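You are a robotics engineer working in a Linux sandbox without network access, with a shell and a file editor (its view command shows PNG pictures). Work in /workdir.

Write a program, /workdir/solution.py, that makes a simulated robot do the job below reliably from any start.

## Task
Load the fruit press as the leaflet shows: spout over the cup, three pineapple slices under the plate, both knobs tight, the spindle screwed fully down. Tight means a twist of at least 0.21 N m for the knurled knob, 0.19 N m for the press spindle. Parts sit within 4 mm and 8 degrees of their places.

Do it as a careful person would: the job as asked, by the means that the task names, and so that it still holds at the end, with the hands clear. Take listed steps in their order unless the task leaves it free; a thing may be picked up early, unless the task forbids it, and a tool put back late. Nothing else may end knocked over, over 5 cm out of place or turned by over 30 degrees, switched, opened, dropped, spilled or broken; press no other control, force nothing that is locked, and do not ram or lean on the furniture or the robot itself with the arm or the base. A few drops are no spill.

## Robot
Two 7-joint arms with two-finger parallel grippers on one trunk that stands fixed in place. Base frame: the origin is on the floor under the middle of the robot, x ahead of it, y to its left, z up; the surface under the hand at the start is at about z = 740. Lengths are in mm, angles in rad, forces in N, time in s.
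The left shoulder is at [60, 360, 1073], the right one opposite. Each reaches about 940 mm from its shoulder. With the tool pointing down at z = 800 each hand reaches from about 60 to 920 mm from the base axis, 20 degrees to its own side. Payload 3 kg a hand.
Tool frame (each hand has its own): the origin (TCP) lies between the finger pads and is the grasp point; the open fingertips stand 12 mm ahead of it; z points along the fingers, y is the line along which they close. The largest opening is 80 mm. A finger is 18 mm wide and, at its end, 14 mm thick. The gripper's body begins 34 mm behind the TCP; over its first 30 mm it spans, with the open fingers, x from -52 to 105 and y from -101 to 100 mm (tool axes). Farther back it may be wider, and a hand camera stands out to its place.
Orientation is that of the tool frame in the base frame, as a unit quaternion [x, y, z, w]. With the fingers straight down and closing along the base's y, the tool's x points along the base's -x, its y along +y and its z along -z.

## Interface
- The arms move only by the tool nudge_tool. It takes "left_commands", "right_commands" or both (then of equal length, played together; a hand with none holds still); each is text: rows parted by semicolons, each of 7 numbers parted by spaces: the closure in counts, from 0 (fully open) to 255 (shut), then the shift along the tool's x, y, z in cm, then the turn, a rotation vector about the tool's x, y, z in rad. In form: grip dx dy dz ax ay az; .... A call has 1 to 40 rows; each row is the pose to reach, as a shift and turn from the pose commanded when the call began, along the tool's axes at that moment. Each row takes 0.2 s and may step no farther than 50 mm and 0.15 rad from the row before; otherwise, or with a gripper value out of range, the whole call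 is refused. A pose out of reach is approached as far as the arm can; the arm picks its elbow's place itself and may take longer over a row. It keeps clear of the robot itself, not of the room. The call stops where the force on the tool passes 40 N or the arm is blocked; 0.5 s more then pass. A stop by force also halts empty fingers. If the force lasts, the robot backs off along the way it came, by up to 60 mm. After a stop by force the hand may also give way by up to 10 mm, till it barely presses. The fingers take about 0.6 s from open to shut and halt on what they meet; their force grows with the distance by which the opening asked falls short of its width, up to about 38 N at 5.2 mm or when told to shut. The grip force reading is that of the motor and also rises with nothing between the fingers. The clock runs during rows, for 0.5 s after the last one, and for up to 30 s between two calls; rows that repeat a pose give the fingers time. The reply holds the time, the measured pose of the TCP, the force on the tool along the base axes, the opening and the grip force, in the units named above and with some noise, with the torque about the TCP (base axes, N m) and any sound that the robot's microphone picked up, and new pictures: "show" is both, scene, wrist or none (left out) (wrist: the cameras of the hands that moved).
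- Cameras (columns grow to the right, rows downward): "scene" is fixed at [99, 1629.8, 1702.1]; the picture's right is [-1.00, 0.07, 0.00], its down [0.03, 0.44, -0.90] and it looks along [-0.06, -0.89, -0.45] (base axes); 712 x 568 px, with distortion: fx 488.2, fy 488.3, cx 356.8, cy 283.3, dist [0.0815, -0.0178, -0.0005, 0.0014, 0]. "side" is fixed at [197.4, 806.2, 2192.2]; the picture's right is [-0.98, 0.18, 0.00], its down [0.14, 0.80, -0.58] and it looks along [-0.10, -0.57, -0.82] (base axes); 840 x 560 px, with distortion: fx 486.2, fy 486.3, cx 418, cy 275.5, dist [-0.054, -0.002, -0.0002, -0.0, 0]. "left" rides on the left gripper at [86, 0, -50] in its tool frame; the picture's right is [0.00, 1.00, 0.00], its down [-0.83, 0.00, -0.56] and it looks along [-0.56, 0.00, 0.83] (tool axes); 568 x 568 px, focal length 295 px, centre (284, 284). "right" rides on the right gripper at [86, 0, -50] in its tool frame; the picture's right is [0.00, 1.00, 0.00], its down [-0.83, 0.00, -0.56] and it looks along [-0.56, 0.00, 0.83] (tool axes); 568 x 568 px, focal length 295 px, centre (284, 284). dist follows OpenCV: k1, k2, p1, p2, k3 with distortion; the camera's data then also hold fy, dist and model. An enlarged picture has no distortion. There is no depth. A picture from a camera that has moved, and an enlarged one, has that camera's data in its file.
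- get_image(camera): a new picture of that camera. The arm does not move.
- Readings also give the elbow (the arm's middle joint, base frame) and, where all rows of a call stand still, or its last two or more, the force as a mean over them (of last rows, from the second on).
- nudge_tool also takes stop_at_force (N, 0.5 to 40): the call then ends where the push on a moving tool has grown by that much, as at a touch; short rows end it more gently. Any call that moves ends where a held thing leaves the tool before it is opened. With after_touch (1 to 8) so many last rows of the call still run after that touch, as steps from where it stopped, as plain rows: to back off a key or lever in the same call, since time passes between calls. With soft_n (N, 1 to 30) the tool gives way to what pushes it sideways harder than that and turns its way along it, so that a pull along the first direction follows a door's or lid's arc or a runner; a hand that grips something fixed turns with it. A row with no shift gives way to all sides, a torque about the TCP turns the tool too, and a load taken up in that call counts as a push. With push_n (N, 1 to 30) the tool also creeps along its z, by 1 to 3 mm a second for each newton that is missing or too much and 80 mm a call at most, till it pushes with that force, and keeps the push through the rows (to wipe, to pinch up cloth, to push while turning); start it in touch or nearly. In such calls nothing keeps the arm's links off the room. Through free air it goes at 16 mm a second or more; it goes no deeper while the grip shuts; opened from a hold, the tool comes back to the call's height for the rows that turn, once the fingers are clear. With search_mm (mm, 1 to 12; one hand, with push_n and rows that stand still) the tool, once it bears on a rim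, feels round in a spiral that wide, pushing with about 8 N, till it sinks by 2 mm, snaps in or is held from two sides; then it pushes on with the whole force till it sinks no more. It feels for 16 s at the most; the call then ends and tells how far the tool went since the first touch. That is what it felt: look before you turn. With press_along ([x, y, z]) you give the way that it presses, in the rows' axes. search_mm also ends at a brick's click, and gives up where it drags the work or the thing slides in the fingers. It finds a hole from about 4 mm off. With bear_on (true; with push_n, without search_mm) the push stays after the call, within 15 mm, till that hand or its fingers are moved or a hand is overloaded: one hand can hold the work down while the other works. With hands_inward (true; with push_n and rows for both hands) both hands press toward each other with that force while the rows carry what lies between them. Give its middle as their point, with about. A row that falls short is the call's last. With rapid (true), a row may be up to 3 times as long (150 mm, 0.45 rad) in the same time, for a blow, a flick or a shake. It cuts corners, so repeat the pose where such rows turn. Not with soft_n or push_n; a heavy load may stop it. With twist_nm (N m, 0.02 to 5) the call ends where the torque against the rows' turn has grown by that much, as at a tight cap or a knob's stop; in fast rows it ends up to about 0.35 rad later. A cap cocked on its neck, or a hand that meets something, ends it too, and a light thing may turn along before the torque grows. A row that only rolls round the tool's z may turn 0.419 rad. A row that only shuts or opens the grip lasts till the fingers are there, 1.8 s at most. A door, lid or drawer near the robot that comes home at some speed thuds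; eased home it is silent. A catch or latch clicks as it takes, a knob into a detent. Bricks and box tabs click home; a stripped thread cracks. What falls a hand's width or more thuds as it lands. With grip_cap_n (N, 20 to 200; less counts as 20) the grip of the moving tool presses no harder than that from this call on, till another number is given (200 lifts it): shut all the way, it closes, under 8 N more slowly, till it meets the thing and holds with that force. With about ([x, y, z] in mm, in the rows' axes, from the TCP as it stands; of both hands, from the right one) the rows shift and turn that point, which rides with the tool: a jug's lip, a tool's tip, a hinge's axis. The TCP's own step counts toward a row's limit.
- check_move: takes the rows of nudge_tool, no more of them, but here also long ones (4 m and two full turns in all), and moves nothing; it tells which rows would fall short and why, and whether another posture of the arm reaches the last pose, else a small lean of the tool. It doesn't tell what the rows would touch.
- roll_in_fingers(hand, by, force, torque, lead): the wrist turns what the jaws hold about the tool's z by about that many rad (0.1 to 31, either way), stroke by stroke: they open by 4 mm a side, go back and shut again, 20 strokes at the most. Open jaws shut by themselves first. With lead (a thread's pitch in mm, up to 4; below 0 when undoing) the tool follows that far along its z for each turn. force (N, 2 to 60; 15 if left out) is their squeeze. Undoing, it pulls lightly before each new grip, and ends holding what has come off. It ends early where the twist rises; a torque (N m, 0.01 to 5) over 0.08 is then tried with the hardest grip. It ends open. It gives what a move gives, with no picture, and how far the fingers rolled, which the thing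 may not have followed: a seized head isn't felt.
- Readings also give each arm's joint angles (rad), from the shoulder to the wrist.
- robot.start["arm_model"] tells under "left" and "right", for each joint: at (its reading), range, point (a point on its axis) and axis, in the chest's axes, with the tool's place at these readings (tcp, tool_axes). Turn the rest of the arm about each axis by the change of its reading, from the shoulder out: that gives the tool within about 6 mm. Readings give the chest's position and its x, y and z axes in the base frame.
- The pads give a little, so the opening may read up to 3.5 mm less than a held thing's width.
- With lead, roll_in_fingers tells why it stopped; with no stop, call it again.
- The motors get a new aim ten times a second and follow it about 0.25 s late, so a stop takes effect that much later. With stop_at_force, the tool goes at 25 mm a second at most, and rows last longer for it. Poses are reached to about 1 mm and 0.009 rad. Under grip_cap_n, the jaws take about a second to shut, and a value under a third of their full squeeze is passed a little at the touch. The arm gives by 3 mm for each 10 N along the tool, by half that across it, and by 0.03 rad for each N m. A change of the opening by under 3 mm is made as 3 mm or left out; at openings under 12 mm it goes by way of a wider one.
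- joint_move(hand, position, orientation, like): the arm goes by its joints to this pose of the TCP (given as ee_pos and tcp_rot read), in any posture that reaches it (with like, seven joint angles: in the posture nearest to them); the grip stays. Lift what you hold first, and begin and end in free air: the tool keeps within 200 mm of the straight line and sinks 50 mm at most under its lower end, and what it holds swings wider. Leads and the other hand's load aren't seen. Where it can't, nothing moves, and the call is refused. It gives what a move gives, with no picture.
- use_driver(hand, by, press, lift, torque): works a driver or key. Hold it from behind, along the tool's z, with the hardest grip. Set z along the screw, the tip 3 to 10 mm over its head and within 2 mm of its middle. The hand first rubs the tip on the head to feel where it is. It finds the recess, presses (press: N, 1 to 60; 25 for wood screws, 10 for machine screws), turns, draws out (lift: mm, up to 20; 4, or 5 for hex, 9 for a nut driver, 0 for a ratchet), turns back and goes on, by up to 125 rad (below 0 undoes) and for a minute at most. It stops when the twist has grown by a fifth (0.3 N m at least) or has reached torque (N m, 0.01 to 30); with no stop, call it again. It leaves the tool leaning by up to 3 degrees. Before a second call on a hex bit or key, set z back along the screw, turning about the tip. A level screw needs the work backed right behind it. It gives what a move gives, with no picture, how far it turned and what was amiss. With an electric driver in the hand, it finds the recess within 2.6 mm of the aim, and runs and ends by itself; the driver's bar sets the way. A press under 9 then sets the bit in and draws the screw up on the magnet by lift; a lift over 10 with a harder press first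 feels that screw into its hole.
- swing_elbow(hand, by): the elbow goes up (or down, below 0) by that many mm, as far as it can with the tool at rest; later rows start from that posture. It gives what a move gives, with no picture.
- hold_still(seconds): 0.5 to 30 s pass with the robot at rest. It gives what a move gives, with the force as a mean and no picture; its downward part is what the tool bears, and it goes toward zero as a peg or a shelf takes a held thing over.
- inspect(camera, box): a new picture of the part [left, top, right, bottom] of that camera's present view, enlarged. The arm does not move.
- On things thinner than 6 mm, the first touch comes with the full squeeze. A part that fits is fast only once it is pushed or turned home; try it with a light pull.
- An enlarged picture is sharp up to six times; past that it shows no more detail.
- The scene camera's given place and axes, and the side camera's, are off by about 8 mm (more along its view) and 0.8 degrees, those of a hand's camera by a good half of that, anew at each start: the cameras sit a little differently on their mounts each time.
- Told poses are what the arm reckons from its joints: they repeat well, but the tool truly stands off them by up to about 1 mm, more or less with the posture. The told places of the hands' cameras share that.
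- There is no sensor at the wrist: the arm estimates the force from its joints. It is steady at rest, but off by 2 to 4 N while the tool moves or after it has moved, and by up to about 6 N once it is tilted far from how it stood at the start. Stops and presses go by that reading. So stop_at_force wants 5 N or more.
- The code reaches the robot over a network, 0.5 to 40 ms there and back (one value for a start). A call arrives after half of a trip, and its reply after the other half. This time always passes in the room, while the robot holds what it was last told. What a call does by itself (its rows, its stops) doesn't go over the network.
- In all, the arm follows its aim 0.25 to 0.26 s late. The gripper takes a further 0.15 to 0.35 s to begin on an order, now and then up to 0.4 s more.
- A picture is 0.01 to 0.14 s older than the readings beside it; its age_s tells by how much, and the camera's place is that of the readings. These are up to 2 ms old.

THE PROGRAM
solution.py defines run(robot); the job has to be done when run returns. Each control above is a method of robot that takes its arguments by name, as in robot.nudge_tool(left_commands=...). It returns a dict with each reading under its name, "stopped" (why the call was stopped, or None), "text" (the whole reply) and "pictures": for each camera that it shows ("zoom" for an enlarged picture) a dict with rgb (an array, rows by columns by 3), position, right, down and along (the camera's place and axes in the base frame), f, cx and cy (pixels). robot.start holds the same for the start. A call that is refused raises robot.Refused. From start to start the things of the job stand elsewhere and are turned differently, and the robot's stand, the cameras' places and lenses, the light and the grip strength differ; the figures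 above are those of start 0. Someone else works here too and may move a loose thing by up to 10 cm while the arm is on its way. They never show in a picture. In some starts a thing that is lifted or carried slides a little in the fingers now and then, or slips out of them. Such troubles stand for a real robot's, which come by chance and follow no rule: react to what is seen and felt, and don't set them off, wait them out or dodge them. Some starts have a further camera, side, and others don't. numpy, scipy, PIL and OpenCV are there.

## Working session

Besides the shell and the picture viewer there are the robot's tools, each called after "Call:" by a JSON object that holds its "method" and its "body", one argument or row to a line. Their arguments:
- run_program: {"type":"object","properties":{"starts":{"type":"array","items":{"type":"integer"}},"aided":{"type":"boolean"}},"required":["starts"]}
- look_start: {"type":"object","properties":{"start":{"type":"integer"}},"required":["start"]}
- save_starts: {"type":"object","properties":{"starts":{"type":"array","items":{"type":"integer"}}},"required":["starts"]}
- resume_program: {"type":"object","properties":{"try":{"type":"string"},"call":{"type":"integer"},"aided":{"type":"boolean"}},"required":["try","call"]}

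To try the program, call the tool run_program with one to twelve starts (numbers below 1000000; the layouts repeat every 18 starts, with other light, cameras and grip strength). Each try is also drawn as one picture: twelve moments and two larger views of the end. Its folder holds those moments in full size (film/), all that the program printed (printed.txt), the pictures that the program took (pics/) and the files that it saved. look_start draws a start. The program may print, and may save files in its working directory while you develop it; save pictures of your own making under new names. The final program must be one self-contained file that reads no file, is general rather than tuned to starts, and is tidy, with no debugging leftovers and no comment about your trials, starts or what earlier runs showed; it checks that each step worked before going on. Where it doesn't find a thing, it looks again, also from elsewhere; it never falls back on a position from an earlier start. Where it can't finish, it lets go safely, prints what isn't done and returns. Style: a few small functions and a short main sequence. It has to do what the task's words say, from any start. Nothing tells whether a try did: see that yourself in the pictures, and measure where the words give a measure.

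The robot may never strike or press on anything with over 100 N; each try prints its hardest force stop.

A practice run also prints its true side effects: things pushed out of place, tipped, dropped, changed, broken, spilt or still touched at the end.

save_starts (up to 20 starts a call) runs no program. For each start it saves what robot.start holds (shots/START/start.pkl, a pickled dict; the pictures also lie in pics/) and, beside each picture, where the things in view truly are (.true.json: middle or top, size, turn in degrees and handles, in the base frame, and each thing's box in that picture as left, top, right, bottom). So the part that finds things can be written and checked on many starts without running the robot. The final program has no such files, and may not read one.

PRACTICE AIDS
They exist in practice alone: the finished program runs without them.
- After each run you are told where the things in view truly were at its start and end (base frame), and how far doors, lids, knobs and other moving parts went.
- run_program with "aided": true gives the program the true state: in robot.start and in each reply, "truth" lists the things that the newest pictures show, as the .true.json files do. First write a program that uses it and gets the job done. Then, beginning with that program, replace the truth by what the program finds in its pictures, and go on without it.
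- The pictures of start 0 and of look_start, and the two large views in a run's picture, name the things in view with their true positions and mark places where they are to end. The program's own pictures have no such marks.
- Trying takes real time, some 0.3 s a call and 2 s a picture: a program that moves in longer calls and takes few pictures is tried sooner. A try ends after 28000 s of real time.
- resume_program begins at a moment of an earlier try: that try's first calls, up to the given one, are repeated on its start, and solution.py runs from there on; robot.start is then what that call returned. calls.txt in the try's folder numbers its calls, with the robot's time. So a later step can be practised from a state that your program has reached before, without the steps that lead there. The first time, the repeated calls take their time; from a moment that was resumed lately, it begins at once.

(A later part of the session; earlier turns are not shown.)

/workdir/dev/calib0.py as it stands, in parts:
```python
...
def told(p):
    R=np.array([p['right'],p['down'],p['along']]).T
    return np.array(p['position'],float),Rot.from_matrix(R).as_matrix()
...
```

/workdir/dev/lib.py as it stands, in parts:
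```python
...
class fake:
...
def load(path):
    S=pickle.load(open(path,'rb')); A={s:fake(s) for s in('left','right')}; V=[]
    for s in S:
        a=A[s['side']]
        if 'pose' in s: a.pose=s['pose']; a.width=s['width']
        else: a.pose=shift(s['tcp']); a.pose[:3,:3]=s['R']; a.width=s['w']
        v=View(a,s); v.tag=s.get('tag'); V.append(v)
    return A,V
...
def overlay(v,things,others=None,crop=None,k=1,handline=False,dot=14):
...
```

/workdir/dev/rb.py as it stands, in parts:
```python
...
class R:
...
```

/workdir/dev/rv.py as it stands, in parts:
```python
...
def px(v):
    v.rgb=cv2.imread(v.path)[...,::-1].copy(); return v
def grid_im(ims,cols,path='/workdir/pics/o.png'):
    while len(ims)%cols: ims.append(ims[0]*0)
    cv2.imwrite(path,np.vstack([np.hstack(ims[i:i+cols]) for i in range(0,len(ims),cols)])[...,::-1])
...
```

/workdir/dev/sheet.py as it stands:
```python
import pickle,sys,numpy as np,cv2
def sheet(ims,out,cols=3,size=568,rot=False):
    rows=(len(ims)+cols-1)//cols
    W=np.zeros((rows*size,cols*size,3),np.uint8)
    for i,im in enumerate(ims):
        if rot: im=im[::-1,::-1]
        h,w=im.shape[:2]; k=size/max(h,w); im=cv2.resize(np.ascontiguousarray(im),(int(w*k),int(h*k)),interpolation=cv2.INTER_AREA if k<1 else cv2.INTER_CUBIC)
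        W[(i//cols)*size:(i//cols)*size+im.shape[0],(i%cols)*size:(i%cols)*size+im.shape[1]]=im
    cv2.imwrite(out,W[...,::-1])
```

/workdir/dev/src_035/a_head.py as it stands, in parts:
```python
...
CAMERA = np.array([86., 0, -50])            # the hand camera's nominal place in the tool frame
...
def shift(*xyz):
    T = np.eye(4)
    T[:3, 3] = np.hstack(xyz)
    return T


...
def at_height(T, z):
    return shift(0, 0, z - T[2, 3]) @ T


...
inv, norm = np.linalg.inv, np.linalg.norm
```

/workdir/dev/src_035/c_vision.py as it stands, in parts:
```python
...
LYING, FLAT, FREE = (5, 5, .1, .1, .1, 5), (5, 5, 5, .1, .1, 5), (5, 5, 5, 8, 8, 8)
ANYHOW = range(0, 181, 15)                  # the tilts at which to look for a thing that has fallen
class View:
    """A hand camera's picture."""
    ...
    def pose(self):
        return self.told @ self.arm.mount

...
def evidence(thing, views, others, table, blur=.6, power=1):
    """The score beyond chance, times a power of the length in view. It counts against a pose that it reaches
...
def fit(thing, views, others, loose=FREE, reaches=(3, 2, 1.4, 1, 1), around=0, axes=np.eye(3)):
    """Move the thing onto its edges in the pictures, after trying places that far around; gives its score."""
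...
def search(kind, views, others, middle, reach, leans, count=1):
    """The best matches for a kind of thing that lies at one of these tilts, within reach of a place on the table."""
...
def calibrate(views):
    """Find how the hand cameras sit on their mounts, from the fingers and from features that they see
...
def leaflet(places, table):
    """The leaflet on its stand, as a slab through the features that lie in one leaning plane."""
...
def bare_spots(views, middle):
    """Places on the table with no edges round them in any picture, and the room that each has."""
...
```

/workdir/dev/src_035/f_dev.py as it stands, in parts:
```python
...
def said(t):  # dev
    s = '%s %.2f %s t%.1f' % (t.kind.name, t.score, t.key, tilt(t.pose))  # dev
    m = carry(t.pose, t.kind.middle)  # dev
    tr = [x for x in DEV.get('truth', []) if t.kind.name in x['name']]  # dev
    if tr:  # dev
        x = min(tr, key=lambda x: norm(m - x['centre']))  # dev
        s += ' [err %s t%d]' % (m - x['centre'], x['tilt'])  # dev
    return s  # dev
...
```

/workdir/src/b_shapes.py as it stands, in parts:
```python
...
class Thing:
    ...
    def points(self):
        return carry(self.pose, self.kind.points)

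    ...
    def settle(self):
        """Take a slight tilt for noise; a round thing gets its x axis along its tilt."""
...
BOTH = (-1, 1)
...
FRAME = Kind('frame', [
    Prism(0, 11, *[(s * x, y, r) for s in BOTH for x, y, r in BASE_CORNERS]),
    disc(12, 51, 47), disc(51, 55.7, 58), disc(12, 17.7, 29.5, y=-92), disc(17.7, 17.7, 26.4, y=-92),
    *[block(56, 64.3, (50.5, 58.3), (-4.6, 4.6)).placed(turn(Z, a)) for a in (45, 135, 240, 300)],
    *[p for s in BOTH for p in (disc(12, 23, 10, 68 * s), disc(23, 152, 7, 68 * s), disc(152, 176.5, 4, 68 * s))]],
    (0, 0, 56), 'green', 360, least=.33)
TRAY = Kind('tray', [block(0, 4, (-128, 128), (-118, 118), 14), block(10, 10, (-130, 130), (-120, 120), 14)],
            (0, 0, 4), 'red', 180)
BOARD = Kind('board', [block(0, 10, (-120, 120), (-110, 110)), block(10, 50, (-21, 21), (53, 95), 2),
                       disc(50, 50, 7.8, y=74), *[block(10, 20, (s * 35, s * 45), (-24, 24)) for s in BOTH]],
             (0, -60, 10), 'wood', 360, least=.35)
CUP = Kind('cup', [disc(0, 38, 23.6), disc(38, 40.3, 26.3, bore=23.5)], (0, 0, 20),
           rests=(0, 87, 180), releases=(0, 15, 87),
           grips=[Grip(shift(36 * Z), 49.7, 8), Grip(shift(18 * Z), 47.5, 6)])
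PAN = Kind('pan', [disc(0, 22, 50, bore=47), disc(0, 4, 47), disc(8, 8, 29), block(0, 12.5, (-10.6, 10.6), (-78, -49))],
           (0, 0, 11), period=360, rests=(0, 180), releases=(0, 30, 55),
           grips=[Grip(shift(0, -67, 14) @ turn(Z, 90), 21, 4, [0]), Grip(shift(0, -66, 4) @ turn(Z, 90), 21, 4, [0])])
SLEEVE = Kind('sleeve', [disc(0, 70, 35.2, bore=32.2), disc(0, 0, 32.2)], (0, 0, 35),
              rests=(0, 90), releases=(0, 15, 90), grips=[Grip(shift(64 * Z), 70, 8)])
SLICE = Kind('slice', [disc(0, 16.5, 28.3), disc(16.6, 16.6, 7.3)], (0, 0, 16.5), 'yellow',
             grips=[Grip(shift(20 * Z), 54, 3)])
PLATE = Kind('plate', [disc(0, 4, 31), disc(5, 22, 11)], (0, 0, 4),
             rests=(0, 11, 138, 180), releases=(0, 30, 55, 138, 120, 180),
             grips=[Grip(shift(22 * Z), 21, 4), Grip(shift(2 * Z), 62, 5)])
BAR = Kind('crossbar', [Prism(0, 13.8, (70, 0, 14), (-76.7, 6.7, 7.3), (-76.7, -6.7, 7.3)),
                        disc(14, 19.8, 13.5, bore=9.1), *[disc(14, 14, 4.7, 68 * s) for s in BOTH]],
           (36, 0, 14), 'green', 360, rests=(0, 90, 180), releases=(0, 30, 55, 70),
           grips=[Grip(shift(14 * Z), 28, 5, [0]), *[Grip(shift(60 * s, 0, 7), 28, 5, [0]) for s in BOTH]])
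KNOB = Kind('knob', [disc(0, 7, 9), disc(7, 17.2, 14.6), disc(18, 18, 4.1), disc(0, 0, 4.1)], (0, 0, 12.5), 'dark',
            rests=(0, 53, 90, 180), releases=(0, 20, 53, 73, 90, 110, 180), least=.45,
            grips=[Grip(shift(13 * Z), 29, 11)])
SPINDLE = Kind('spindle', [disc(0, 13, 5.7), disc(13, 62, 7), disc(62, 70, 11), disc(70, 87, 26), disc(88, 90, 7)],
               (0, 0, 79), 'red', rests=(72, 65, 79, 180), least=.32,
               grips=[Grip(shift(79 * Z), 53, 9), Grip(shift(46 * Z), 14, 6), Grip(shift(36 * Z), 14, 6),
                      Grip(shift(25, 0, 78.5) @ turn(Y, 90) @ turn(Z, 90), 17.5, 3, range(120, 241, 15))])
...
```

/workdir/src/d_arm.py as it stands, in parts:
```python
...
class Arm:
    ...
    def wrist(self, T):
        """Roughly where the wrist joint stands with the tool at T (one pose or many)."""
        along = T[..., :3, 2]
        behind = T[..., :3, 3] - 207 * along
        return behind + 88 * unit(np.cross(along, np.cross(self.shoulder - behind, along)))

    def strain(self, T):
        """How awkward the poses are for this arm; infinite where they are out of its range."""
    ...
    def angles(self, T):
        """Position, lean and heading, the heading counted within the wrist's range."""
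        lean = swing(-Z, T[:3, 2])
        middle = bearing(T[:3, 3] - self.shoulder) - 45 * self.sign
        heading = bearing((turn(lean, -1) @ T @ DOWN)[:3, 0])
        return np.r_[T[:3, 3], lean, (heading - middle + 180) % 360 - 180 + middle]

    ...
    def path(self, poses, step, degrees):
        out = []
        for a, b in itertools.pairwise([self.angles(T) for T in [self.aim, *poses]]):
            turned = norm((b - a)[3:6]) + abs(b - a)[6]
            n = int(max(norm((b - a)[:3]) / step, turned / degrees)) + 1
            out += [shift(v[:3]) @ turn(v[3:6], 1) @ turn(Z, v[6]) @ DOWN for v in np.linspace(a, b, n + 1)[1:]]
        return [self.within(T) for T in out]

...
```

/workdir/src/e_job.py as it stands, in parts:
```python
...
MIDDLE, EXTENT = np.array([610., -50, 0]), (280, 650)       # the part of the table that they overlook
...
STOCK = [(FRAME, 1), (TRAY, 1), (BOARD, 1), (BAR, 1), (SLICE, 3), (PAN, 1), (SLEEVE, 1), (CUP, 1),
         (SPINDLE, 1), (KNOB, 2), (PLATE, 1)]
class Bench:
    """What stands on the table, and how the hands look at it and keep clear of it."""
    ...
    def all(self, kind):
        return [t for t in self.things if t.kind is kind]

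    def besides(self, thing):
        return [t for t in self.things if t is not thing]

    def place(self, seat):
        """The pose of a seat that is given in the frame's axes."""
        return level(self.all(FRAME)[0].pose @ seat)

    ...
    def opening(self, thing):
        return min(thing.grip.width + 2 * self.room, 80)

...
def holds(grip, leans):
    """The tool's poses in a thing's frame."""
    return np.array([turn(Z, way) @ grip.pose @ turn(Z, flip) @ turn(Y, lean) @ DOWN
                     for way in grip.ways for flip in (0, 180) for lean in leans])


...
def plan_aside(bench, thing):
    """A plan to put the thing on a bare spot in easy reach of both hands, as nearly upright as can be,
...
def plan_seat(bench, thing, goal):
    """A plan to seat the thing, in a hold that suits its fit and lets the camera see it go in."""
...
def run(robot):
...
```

```bash
cd /workdir && cat dev/rs_head.py && cat build.sh && ls dev && cat dev/rv.py && cat dev/mont.py && ls runs/053_start169/pics | tail -70 && tail -75 runs/053_start169/calls.txt | tail -16; wc -l runs/053_start169/calls.txt; cat runs/053_start169/pics/$(ls runs/053_start169/pics | grep json | tail -1)
```

```text
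def resumed(robot, run, n):
    import glob
    f = open('/workdir/runs/%s/views.pkl' % run, 'rb'); V = []
    with contextlib.suppress(EOFError):
        while True: V.append(pickle.load(f))
    st = int(run.split('start')[1]); now = robot.hold_still(seconds=.5)
    class R:
        start = {**pickle.load(open('/workdir/shots/%d/start.pkl' % (st % 18), 'rb')), **now}
        def __getattr__(s, k): return getattr(robot, k)
    bench = Bench(R()); dev_start(bench.robot, bench)
    v = [v for v in V if v['n'] <= n][-1]
    pts, bench.spots = pickle.load(open('/workdir/runs/%s/cal.pkl' % run, 'rb'))
    K = {k.name: k for k, _ in STOCK}
    bench.things = leaflet(pts, 740) + [Thing(K[k], T) for k, T in v['things'] if k in K]; bench.table = v['table']
    for t in bench.things: t.score = .6
    for a in bench.arms:
        a.mount = [w for w in V if w['things'] and w['side'] == a.side][0]['mount']
        a.posture = pickle.load(open('/workdir/shots/%d/start.pkl' % (st % 18), 'rb'))[a.side + '_joint angles']
        a.grip = 0 if a.width > 79 else 255
    return bench
#!/bin/sh
# build.sh [final]
cd /workdir
if [ "$1" = final ]; then cat src/[a-e]_*.py | grep -v '# dev$' > solution.py; else cat src/[a-f]_*.py > solution.py; fi
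python3 -c "import solution" && wc -l solution.py
X0.pkl
base.py
calib0.py
calib1.py
d3.py
ed.py
final_035.py
final_043.py
final_046.py
final_047.py
final_052.py
lg.sh
lib.py
m1.py
m2.py
m3.py
m4.py
mc.py
mc1.txt
mc2.txt
mc3.txt
meas.py
mont.py
mont138.py
mont138b.py
mv.py
o1.txt
o2.txt
p1.py
p2.py
pics
q1.py
rb.py
rs.sh
rs_head.py
runs
rv.py
sh.py
sheet.py
shots
sol_017.py
sol_020.py
sol_021.py
sol_022.py
sol_023.py
sol_024.py
sol_025.py
sol_026.py
sol_029.py
sol_032.py
sol_033.py
src_024
src_035
st1.py
st2.py
survey1.py
t1.py
t10.py
t11.py
t12.py
t13.py
t14.py
t15.py
t2.py
t20.py
t21.py
t22.py
t23.py
t24.py
t25.py
t26.py
t27.py
t28.py
t29.py
t3.py
t30.py
t31.py
t32.py
t33.py
t34.py
t35.py
t36.py
t37.py
t38.py
t39.py
t4.py
t5.py
t6.py
t7.py
t8.py
t9.py
tune.py
x1.py
x2.py
x3.py
x4.py
x5.py
from lib import *
def rviews(run):
    out=[]; f=open(f'/workdir/runs/{run}/views.pkl','rb')
    while True:
        try: d=pickle.load(f)
        except EOFError: break
        v=View.__new__(View); v.arm=fake(d['side']); v.arm.mount=d['mount']; v.f,v.centre,v.told,v.tool,v.width,v.cache=d['f'],d['centre'],d['told'],d['pose'],d['width'],{}
        v.held={}; v.n=d['n']; v.d=d; v.path=f"/workdir/runs/{run}/pics/{d['n']:03d}_{d['side']}.png"
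        v.things=[Thing(KINDS[n],p) for n,p in d['things'] if n in KINDS]
        v.load=None
        if d['load'] is not None: n,p=d['things'][d['load']]; v.load=[t for t in v.things if t.pose is p][0]
        out.append(v)
    ps=sorted((p for p in glob.glob(f'/workdir/runs/{run}/pics/*.png') if '/000_' not in p),key=lambda p:int(os.path.basename(p).split('_')[0]))
    ps=ps[len(ps)-len(out):] if len(ps)>len(out) else ps
    for v,p in zip(out,ps): v.path=p; assert v.d['side'] in p
    return out
def px(v):
    v.rgb=cv2.imread(v.path)[...,::-1].copy(); return v
def grid_im(ims,cols,path='/workdir/pics/o.png'):
    while len(ims)%cols: ims.append(ims[0]*0)
    cv2.imwrite(path,np.vstack([np.hstack(ims[i:i+cols]) for i in range(0,len(ims),cols)])[...,::-1])
if __name__=='__main__':
    V={v.n:v for v in rviews(sys.argv[1])}; ims=[]
    for n in sys.argv[2:]:
        v=px(V[max(k for k in V if k<=int(n))]); im=overlay(v,v.things,dot=8); cv2.putText(im,str(v.n),(5,20),0,.7,(255,255,0),2); ims.append(im)
    grid_im(ims,min(len(ims),3))
import sys,glob,numpy as np,cv2
d='runs/%s/pics/'%sys.argv[1]
fs=sorted(glob.glob(d+'*_right.png')+glob.glob(d+'*_left.png'))[-int(sys.argv[2]):]
ims=[]
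for f in fs:
    im=cv2.resize(cv2.imread(f),(440,440),interpolation=cv2.INTER_AREA)
    cv2.putText(im,f.split('/')[-1][:-4],(4,16),0,0.55,(0,255,255),2)
    ims.append(im)
while len(ims)%4: ims.append(np.zeros_like(ims[0]))
cv2.imwrite('/tmp/m.png',np.vstack([np.hstack(ims[i:i+4]) for i in range(0,len(ims),4)]))
676_right.json
676_right.png
679_right.json
679_right.png
681_right.json
681_right.png
696_right.json
696_right.png
699_right.json
699_right.png
702_right.json
702_right.png
705_right.json
705_right.png
709_right.json
709_right.png
712_right.json
712_right.png
716_right.json
716_right.png
718_right.json
718_right.png
723_right.json
723_right.png
734_right.json
734_right.png
737_right.json
737_right.png
740_right.json
740_right.png
743_right.json
743_right.png
746_right.json
746_right.png
752_left.json
752_left.png
755_left.json
755_left.png
758_left.json
758_left.png
761_left.json
761_left.png
764_left.json
764_left.png
767_left.json
767_left.png
770_left.json
770_left.png
775_right.json
775_right.png
778_right.json
778_right.png
781_right.json
781_right.png
784_right.json
784_right.png
787_right.json
787_right.png
790_right.json
790_right.png
793_right.json
793_right.png
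797_right.json
797_right.png
800_right.json
800_right.png
804_right.json
804_right.png
808_right.json
808_right.png
740 1429.5 s get_image
741 1459.5 s check_move
742 1465.6 s nudge_tool
743 1465.6 s get_image
744 1465.7 s check_move
745 1468.5 s nudge_tool
746 1468.5 s get_image
747 1473.8 s nudge_tool
748 1473.8 s check_move
749 1479.9 s nudge_tool
750 1479.9 s get_image
751 1486.0 s nudge_tool
752 1486.0 s check_move
753 1493.6 s nudge_tool
754 1493.6 s get_image
755 1510.7 s nudge_tool
755 runs/053_start169/calls.txt
{"position": [705.4, -90.9, 990.2], "right": [0.4999, -0.866, -0.0002], "down": [-0.62, -0.3581, 0.6982], "along": [-0.6047, -0.3489, -0.716], "f": 295.4, "cx": 284.0, "cy": 284.0, "age_s": 0.07}
```

View /workdir/runs/053_start169/film.png

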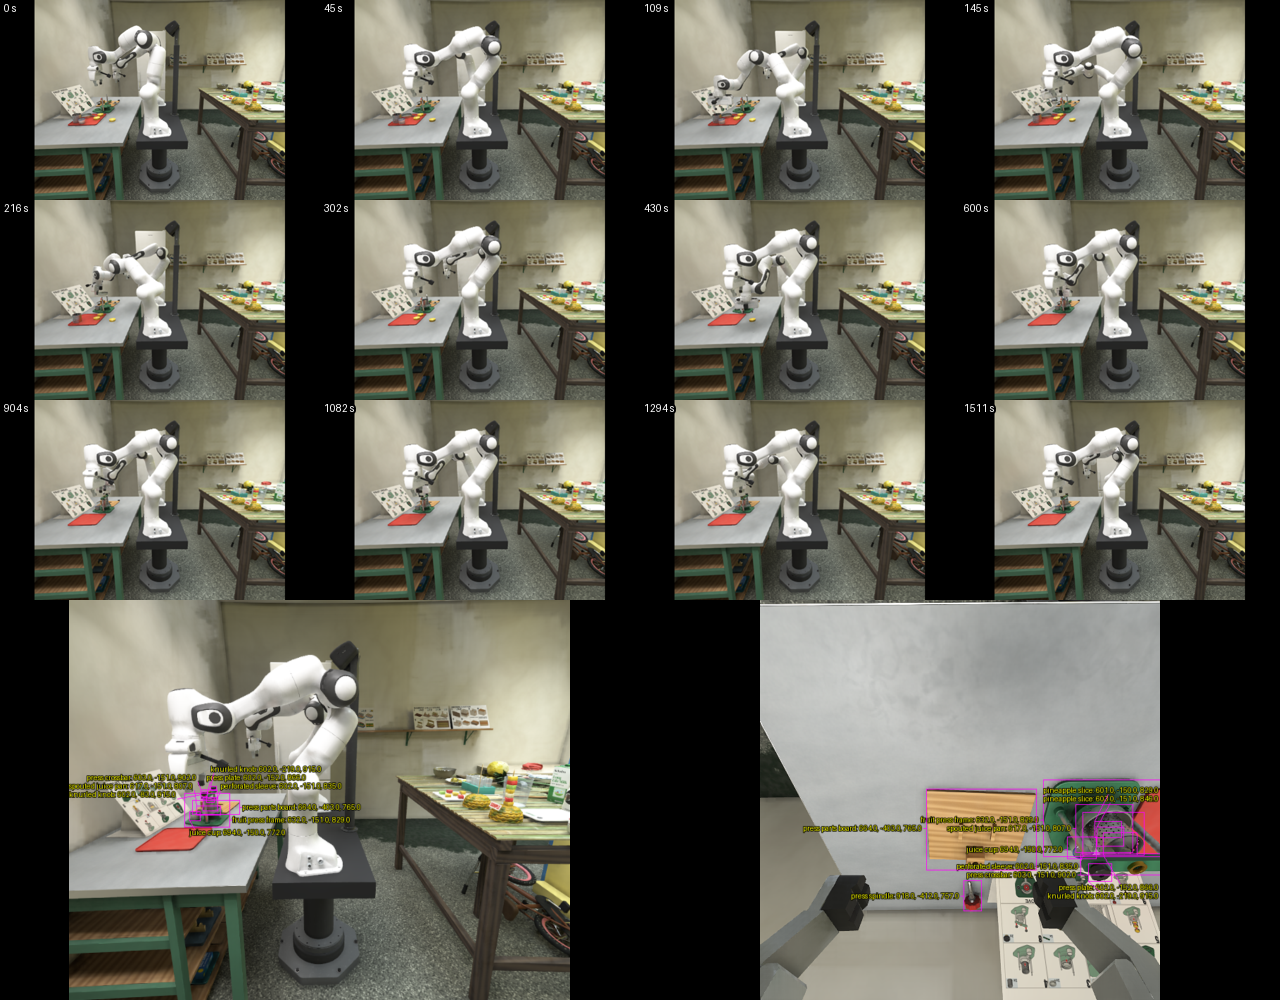

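```bash
cd /workdir && python3 dev/mont.py 053_start169 32 && python3 -c "
import cv2
im=cv2.imread('/tmp/m.png'); print(im.shape)
cv2.imwrite('/tmp/m1.png',im[:1760]); cv2.imwrite('/tmp/m2.png',im[1760:])
" ; cat dev/lib.py; cat dev/t25.py
```

```text
(3520, 1760, 3)
import sys,pickle,json,glob,time,os,types
sys.path.insert(0,'/workdir/dev')
from sheet import sheet
for f in sorted(glob.glob('/workdir/src/[a-f]_*.py')): exec(compile(open(f).read(),f,'exec'))
np.set_printoptions(precision=1,suppress=True,linewidth=170)
class fake:
    def __init__(s,side): s.side=side; s.mount=np.eye(4); s.load=None
def load(path):
    S=pickle.load(open(path,'rb')); A={s:fake(s) for s in('left','right')}; V=[]
    for s in S:
        a=A[s['side']]
        if 'pose' in s: a.pose=s['pose']; a.width=s['width']
        else: a.pose=shift(s['tcp']); a.pose[:3,:3]=s['R']; a.width=s['w']
        v=View(a,s); v.tag=s.get('tag'); V.append(v)
    return A,V
def truth(n): 
    T={}
    for f in glob.glob(f'/workdir/shots/{n%18}/pics/*.true.json')+glob.glob(f'/workdir/shots/{n%18+18}/pics/*.true.json'):
        for t in json.load(open(f))['things']: T[(t['name'],*t['centre'])]=t
    return list(T.values())
def overlay(v,things,others=None,crop=None,k=1,handline=False,dot=14):
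    im=cv2.resize(v.rgb,None,fx=k,fy=k,interpolation=cv2.INTER_CUBIC) if k!=1 else v.rgb.copy()
    for t in things:
        P,N,_=v.edges(t,[o for o in (others if others is not None else things) if o is not t])
        for p in (v.pixels(P)+.5)*k-.5: cv2.circle(im,tuple(map(int,(p*16).round())),dot,(255,0,255) if t.kind.colour!='red' else (0,255,255),-1,cv2.LINE_AA,4)
    if handline:
        for p in (v.pixels(carry(v.tool,hand(v.width).points))+.5)*k-.5:
            if abs(p).max()<3000: cv2.circle(im,tuple(map(int,(p*16).round())),12,(0,255,0),-1,cv2.LINE_AA,4)
    if crop is not None:
        c=(v.pixels(crop[0])*k).astype(int); r=int(crop[1]*v.scale(crop[0])*k)
        im=cv2.copyMakeBorder(im,r,r,r,r,cv2.BORDER_CONSTANT); c=np.clip(c,0,568*k); im=im[c[1]:c[1]+2*r,c[0]:c[0]+2*r]
    return im
def mountstr(a): return '%s %s'%(a.mount[:3,3].round(2),rotvec(a.mount).round(2))
KINDS={k.name:k for k in (FRAME,TRAY,BOARD,CUP,PAN,SLEEVE,SLICE,PLATE,BAR,KNOB,SPINDLE)}
def survey_set(st):
    f=glob.glob(f'/workdir/runs/01[45]_start{st}/shots.pkl')[0]
    A,V=load(f); M,pts=pickle.load(open(f.replace('shots','cal2'),'rb'))
    for s in A: A[s].mount=M[s]
    th=[Thing(KINDS[n],p) for n,p,s in pickle.load(open(f.replace('shots','things'),'rb'))]
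    return V,th,pts
def tru(st,name): return [t for t in truth(st) if name in t['name'] and 'leaflet' not in t['name']]
from rb import *
import lib
for run in sys.argv[1:]:
    V=rviews(run); S=[px(v) for v in V if not v.d['things']]; v0=[v for v in V if v.d['things']][0]
    for v in S: v.arm.mount=[w for w in V if w.d['things'] and w.d['side']==v.d['side']][0].d['mount']
    b,_=rebuild(run,v0.n); things=b.things[:len(b.things)-len(v0.things)]; table=740.; DEV['truth']=truth(int(run.split('start')[1])); t0=time.time(); out=[]
    for kind,count in STOCK:
        found=search(kind,S,things,MIDDLE+table*Z,EXTENT,kind.rests[:{KNOB:4,SPINDLE:3,PLATE:2}.get(kind,1)],count)
        for t in found:
            t.settle()
            if kind is FRAME: table=t.pose[2,3]
            if kind in(TRAY,BOARD): t.pose=at_height(t.pose,table); fit(t,S,things,LYING,around=8)
            o=min([o for o in v0.things if o.kind is kind],key=lambda o:norm(o.key-t.key))
            if norm(o.key-t.key)>4 or (angle(o,t)>8 and kind is not TRAY) or t.score<kind.least+.05: out.append(said(t)+' OLD '+said(o)+' ang %.0f'%angle(o,t))
        if len(found)<count: out.append('missing '+kind.name)
        things+=found
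    print(run,'%.0fs'%(time.time()-t0),*out,sep='\n    ' if out else ' ',flush=True)
```

View /tmp/m1.png

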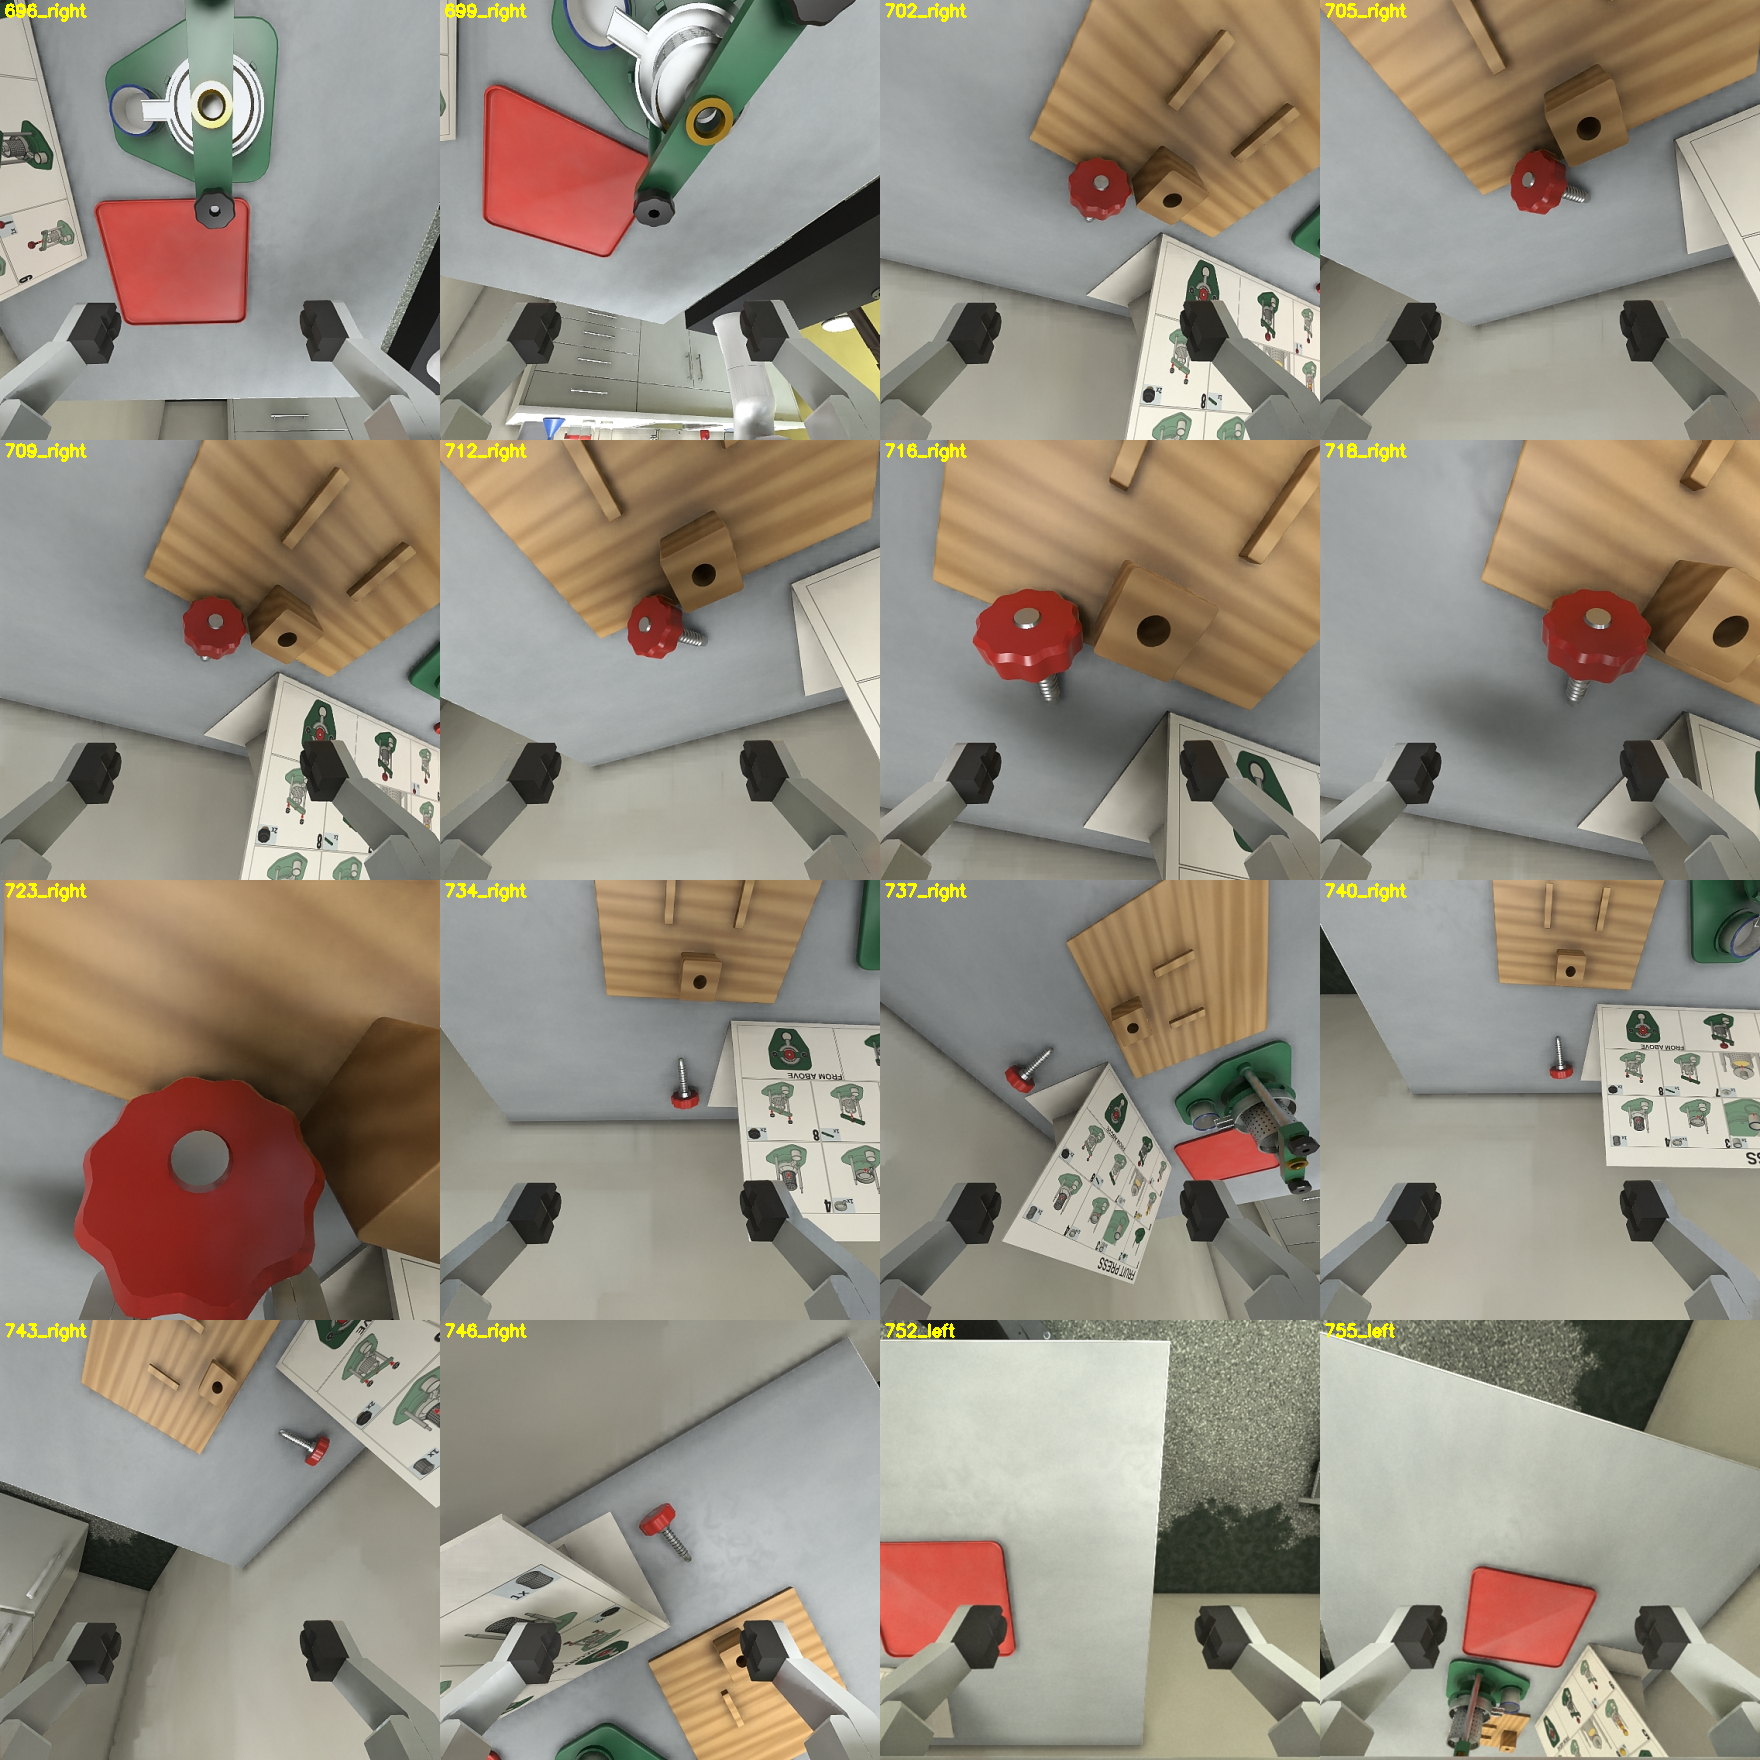

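```bash
cd /workdir && cat > dev/fv.py <<'EOF'
"""views of a FINAL-build run, from the pictures and their .json files"""
from rb import *
def fviews(run):
    A={s:fake(s) for s in('left','right')}; out=[]
    ps=sorted((p for p in glob.glob(f'/workdir/runs/{run}/pics/*.json') if '/000_' not in p and 'true' not in p),key=lambda p:int(os.path.basename(p).split('_')[0]))
    C=np.eye(4); C[:3,3]=CAMERA; C[:3,:3]=Rotation.from_matrix(np.array([[0,1,0],[-.83,0,-.56],[-.56,0,.83]]).T).as_matrix()
    for p in ps:
        d=json.load(open(p)); side=os.path.basename(p)[:-5].split('_')[1]
        v=View.__new__(View); v.arm=A[side]; v.f=d['f']; v.centre=np.array([d['cx'],d['cy']])-.5
        v.told=shift(d['position']); v.told[:3,:3]=Rotation.from_matrix(np.c_[d['right'],d['down'],d['along']]).as_matrix()
        v.tool=v.told@inv(C); v.width=80; v.cache={}; v.held={}; v.n=int(os.path.basename(p).split('_')[0]); v.path=p[:-5]+'.png'; out.append(v)
    return out
def stock(run,count=14):
    V=fviews(run); S=[px(v) for v in V[:count]]; st=int(run.split('start')[1]); b=Bench(R(st)); b.reaches=lambda *a:True
    p=f'/workdir/runs/{run}/stock.pkl'
    if os.path.exists(p):
        M,pts,b.spots,th,b.table=pickle.load(open(p,'rb'))
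        for v in V: v.arm.mount=M[v.arm.side]
        b.things=leaflet(pts,740)+[Thing(KINDS[n],T) for n,T in th]
        return b,V
    pts=calibrate(S); b.things=leaflet(pts,740); b.spots=bare_spots(S,MIDDLE-50*X+740*Z)
    for kind,count in STOCK:
        found=search(kind,S,b.things,MIDDLE+b.table*Z,EXTENT,kind.rests[:{KNOB:4,SPINDLE:3,PLATE:2}.get(kind,1)],count)
        for t in found:
            t.settle()
            if kind is FRAME: b.table=t.pose[2,3]
            if kind in(TRAY,BOARD): t.pose=at_height(t.pose,b.table); fit(t,S,b.things,LYING,around=8)
        b.things+=found
    pickle.dump(({v.arm.side:v.arm.mount for v in S},pts,b.spots,[(t.kind.name,t.pose) for t in b.things if t.kind.name in KINDS],b.table),open(p,'wb'))
    return b,V
EOF
cat > dev/t40.py <<'EOF'
from fv import *
b,V=stock('053_start169'); N={v.n:v for v in V}
print([v.n for v in V[:16]])
for t in b.things: print(said(t))
L=b.things[0]; print(L.points.min(0),L.points.max(0))
frame,=b.all(FRAME)
vs=[px(N[n]) for n in (775,778,781,784,787,790,793)]
print(fit(frame,vs,b.things,around=10),said(frame))
seats={CUP:[shift(0,-92,12)],PAN:[shift(0,0,56)],SLEEVE:[shift(0,0,60)],SLICE:[shift(0,0,64+17*i) for i in range(3)],PLATE:[shift(0,0,115)],BAR:[shift(0,0,152)],KNOB:[shift(68*s,0,166) for s in BOTH]}
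for k,ss in seats.items():
    for t,s in zip(b.all(k),ss): t.pose=b.place(s)
sp,=b.all(SPINDLE); others=b.besides(sp)
for ns in ((734,737),(740,743),(743,746),(752,755,758,761,764,767,770,775,778,781,784,787,790,793),(797,800),(804,808)):
    vs=[px(N[n]) for n in ns]
    for oth,tag in ((others,'with leaflet'),(others[1:],'without')):
        f=search(SPINDLE,vs,oth,np.array([860,-430,b.table]),150,SPINDLE.rests,2)
        print(ns[:2],tag,[said(t)+' ev %.2f'%evidence(t,vs,oth,b.table,power=.5) for t in f])
ims=[overlay(px(N[n]),b.things[:1],dot=20) for n in (734,737,740,743,746,787)]
grid_im(ims,3,'/tmp/o.png')
EOF
cd dev && OMP_NUM_THREADS=1 python3 t40.py
```

```text
[6, 9, 13, 16, 20, 23, 27, 33, 36, 40, 43, 47, 50, 54, 58, 62]
leaflet 0.00 [ 856.8 -102.5  817.1] t58.7
frame 0.70 [ 602.2 -150.9  796.3] t0.0
tray 0.81 [667.6  99.5 744.3] t0.1
board 0.66 [ 603.6 -400.1  750.3] t0.1
crossbar 0.85 [ 661.7 -438.9  773.8] t0.0
slice 0.88 [439.2 136.8 755.4] t0.0
slice 0.92 [597.4  12.1 759.6] t0.0
slice 0.89 [596.4  98.5 759.4] t0.0
pan 0.80 [721.4  42.  753.9] t0.0
sleeve 0.85 [742.7 150.4 778.4] t0.0
cup 0.89 [682.7 189.9 763.5] t0.0
spindle 0.59 [ 766.3 -467.1  777.9] t63.5
knob 0.80 [ 754.8 -332.6  761.8] t0.0
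knob 0.82 [ 568.1 -541.3  751.3] t0.0
plate 0.83 [ 572.8 -397.8  755.3] t0.0
[ 796.9 -345.3  719.2] [1029.6  122.9 1032.6]
0.44146750060829026 frame 0.44 [ 602.1 -150.8  796.4] t0.1
(734, 737) with leaflet ['spindle 0.42 [ 948.4 -407.4  767.2] t80.9 ev 6.43']
(734, 737) without ['spindle 0.42 [ 948.4 -407.4  767.2] t80.9 ev 6.43']
(740, 743) with leaflet ['spindle 0.42 [ 951.7 -406.   767.4] t72.0 ev 6.18']
(740, 743) without ['spindle 0.42 [ 951.7 -406.   767.4] t72.0 ev 6.18']
(743, 746) with leaflet ['spindle 0.50 [ 951.9 -406.6  767.5] t73.2 ev 8.63']
(743, 746) without ['spindle 0.50 [ 951.9 -406.6  767.5] t73.2 ev 8.63']
(752, 755) with leaflet ['spindle 0.48 [ 949.8 -406.7  768.3] t70.8 ev 11.04']
(752, 755) without ['spindle 0.41 [ 951.5 -406.9  767.5] t72.3 ev 7.45']
(797, 800) with leaflet []
(797, 800) without []
(804, 808) with leaflet []
(804, 808) without []
```

```bash
cd /workdir && cat > dev/t41.py <<'EOF'
from fv import *
b,V=stock('053_start169'); N={v.n:v for v in V}
frame,=b.all(FRAME)
seats={CUP:[shift(0,-92,12)],PAN:[shift(0,0,56)],SLEEVE:[shift(0,0,60)],SLICE:[shift(0,0,64+17*i) for i in range(3)],PLATE:[shift(0,0,115)],BAR:[shift(0,0,152)],KNOB:[shift(68*s,0,166) for s in BOTH]}
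for k,ss in seats.items():
    for t,s in zip(b.all(k),ss): t.pose=b.place(s)
sp,=b.all(SPINDLE); others=b.besides(sp)
vs=[px(N[n]) for n in (743,746)]
f,=search(SPINDLE,vs,others,np.array([860,-430,b.table]),150,SPINDLE.rests,1); sp.pose=f.pose; sp.settle(); print(said(f),sp.pose)
for ns in ((797,800),(804,808)):
    vs=[px(N[n]) for n in ns]
    print(ns,[said(t) for t in search(SPINDLE,vs,others,np.array([650,-150,b.table]),150,ANYHOW,2)])
t0=time.time()
print('seat',plan_seat(b,sp,b.place(shift(0,0,151.5))))
print('aside',plan_aside(b,sp),time.time()-t0)
arm=b.arms[1]; b.room=3
for gi,g in enumerate(SPINDLE.grips):
    sp.grip=g; H=holds(g,range(-180,180,10)); P=sp.pose@H; c=arm.strain(P)
    span=norm(arm.wrist(P)-arm.shoulder,axis=-1)
    print('grip',gi,'finite',np.isfinite(c).sum(),'under 30',(c<30).sum())
    for i in np.argsort(c)[:5]:
        if np.isfinite(c[i]): print('   %.1f'%c[i],arm.angles(P[i]),'%.0f'%span[i],why(b,arm,P[i],b.opening(sp)))
EOF
cd dev && OMP_NUM_THREADS=1 python3 t41.py
```

```text
spindle 0.50 [ 951.9 -406.6  767.5] t73.2 [[   0.3   -0.2    0.9  877.1]
 [   0.     1.     0.1 -418. ]
 [  -1.     0.     0.3  744.7]
 [   0.     0.     0.     1. ]]
(797, 800) ['spindle 0.25 [762.8 -31.8 785.8] t61.7', 'spindle 0.32 [581.   -7.4 766.4] t122.5']
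(804, 808) ['spindle 0.44 [733.7 -39.2 769.6] t120.3', 'spindle 0.28 [590.9 -11.9 790.4] t60.8']
   0    0   no plan
seat None
   0    0   no plan
   0    0   no plan
   0    0   no plan
   0    0   no plan
   0    0   no plan
   0    0   no plan
   0    0   no plan
   0    0   no plan
aside None 9.290024042129517
grip 0 finite 0 under 30 0
grip 1 finite 64 under 30 64
   8.9 [ 920.7 -411.4  757.9    4.   -26.5    0.     8.7] 712 ['hand/leafle 137.0', 'grip/leafle 142.7']
   9.0 [ 920.7 -411.4  757.9  -11.1  -28.5    0.     7.8] 708 ['hand/leafle 164.4', 'grip/leafle 169.2']
   9.2 [ 920.7 -411.4  757.9    5.5  -36.4    0.     8.7] 699 ['hand/leafle 125.8', 'grip/leafle 129.1']
   9.5 [ 920.7 -411.4  757.9   -9.4  -38.5    0.     9.1] 696 ['hand/leafle 153.1', 'grip/leafle 157.0']
   10.5 [ 920.7 -411.4  757.9   20.5  -33.9    0.     8.2] 707 ['hand/leafle 95.9', 'grip/leafle 99.3']
grip 2 finite 67 under 30 67
   8.1 [ 911.2 -412.8  755.1    4.   -26.5    0.     8.7] 704 ['hand/leafle 123.0', 'grip/leafle 128.7']
   8.2 [ 911.2 -412.8  755.1  -11.1  -28.5    0.     7.8] 700 ['hand/leafle 151.9', 'grip/leafle 156.7']
   8.4 [ 911.2 -412.8  755.1    5.5  -36.4    0.     8.7] 691 ['hand/leafle 112.3', 'grip/leafle 117.2']
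   8.7 [ 911.2 -412.8  755.1   -9.4  -38.5    0.     9.1] 688 ['hand/leafle 140.6', 'grip/leafle 144.5']
   9.7 [ 911.2 -412.8  755.1   20.5  -33.9    0.     8.2] 699 ['hand/leafle 80.9', 'grip/leafle 86.7']
grip 3 finite 0 under 30 0
```

```bash
cd /workdir; cmp solution.py dev/final_052.py && cmp solution.py runs/053_start169/solution.py && echo "solution.py is the tried version"; grep -nE "open\(|pickle|truth|# dev|imwrite|imread" solution.py; for r in runs/052_* runs/053_*; do echo "== $r"; cut -c1-110 $r/printed.txt; done
```

```text
solution.py is the tried version
== runs/052_start154
== runs/052_start156
== runs/052_start157
== runs/052_start158
slice: the fingers missed it; trying again
== runs/052_start159
== runs/052_start160
cup: something near it has been moved; trying again
pan: something is in the way; trying again
pan: something is in the way; trying again
pan: something is in the way; trying again
== runs/052_start161
cup: something near it has been moved; trying again
== runs/053_start162
slice: it is not where it was; trying again
knob: stopped in row 4 (right hand): the held thing left the tool; the commanded pose is now the measured one;
== runs/053_start163
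slice: it is not where it was; trying again
== runs/053_start164
== runs/053_start165
== runs/053_start166
slice: the fingers missed it; trying again
== runs/053_start167
== runs/053_start168
== runs/053_start169
plate: stopped in row 4 (right hand): the held thing left the tool; the commanded pose is now the measured one
spindle: stopped in row 3 (right hand): the held thing left the tool; the commanded pose is now the measured o
Stopped: there is no way to take the spindle. Not done: spindle.
```

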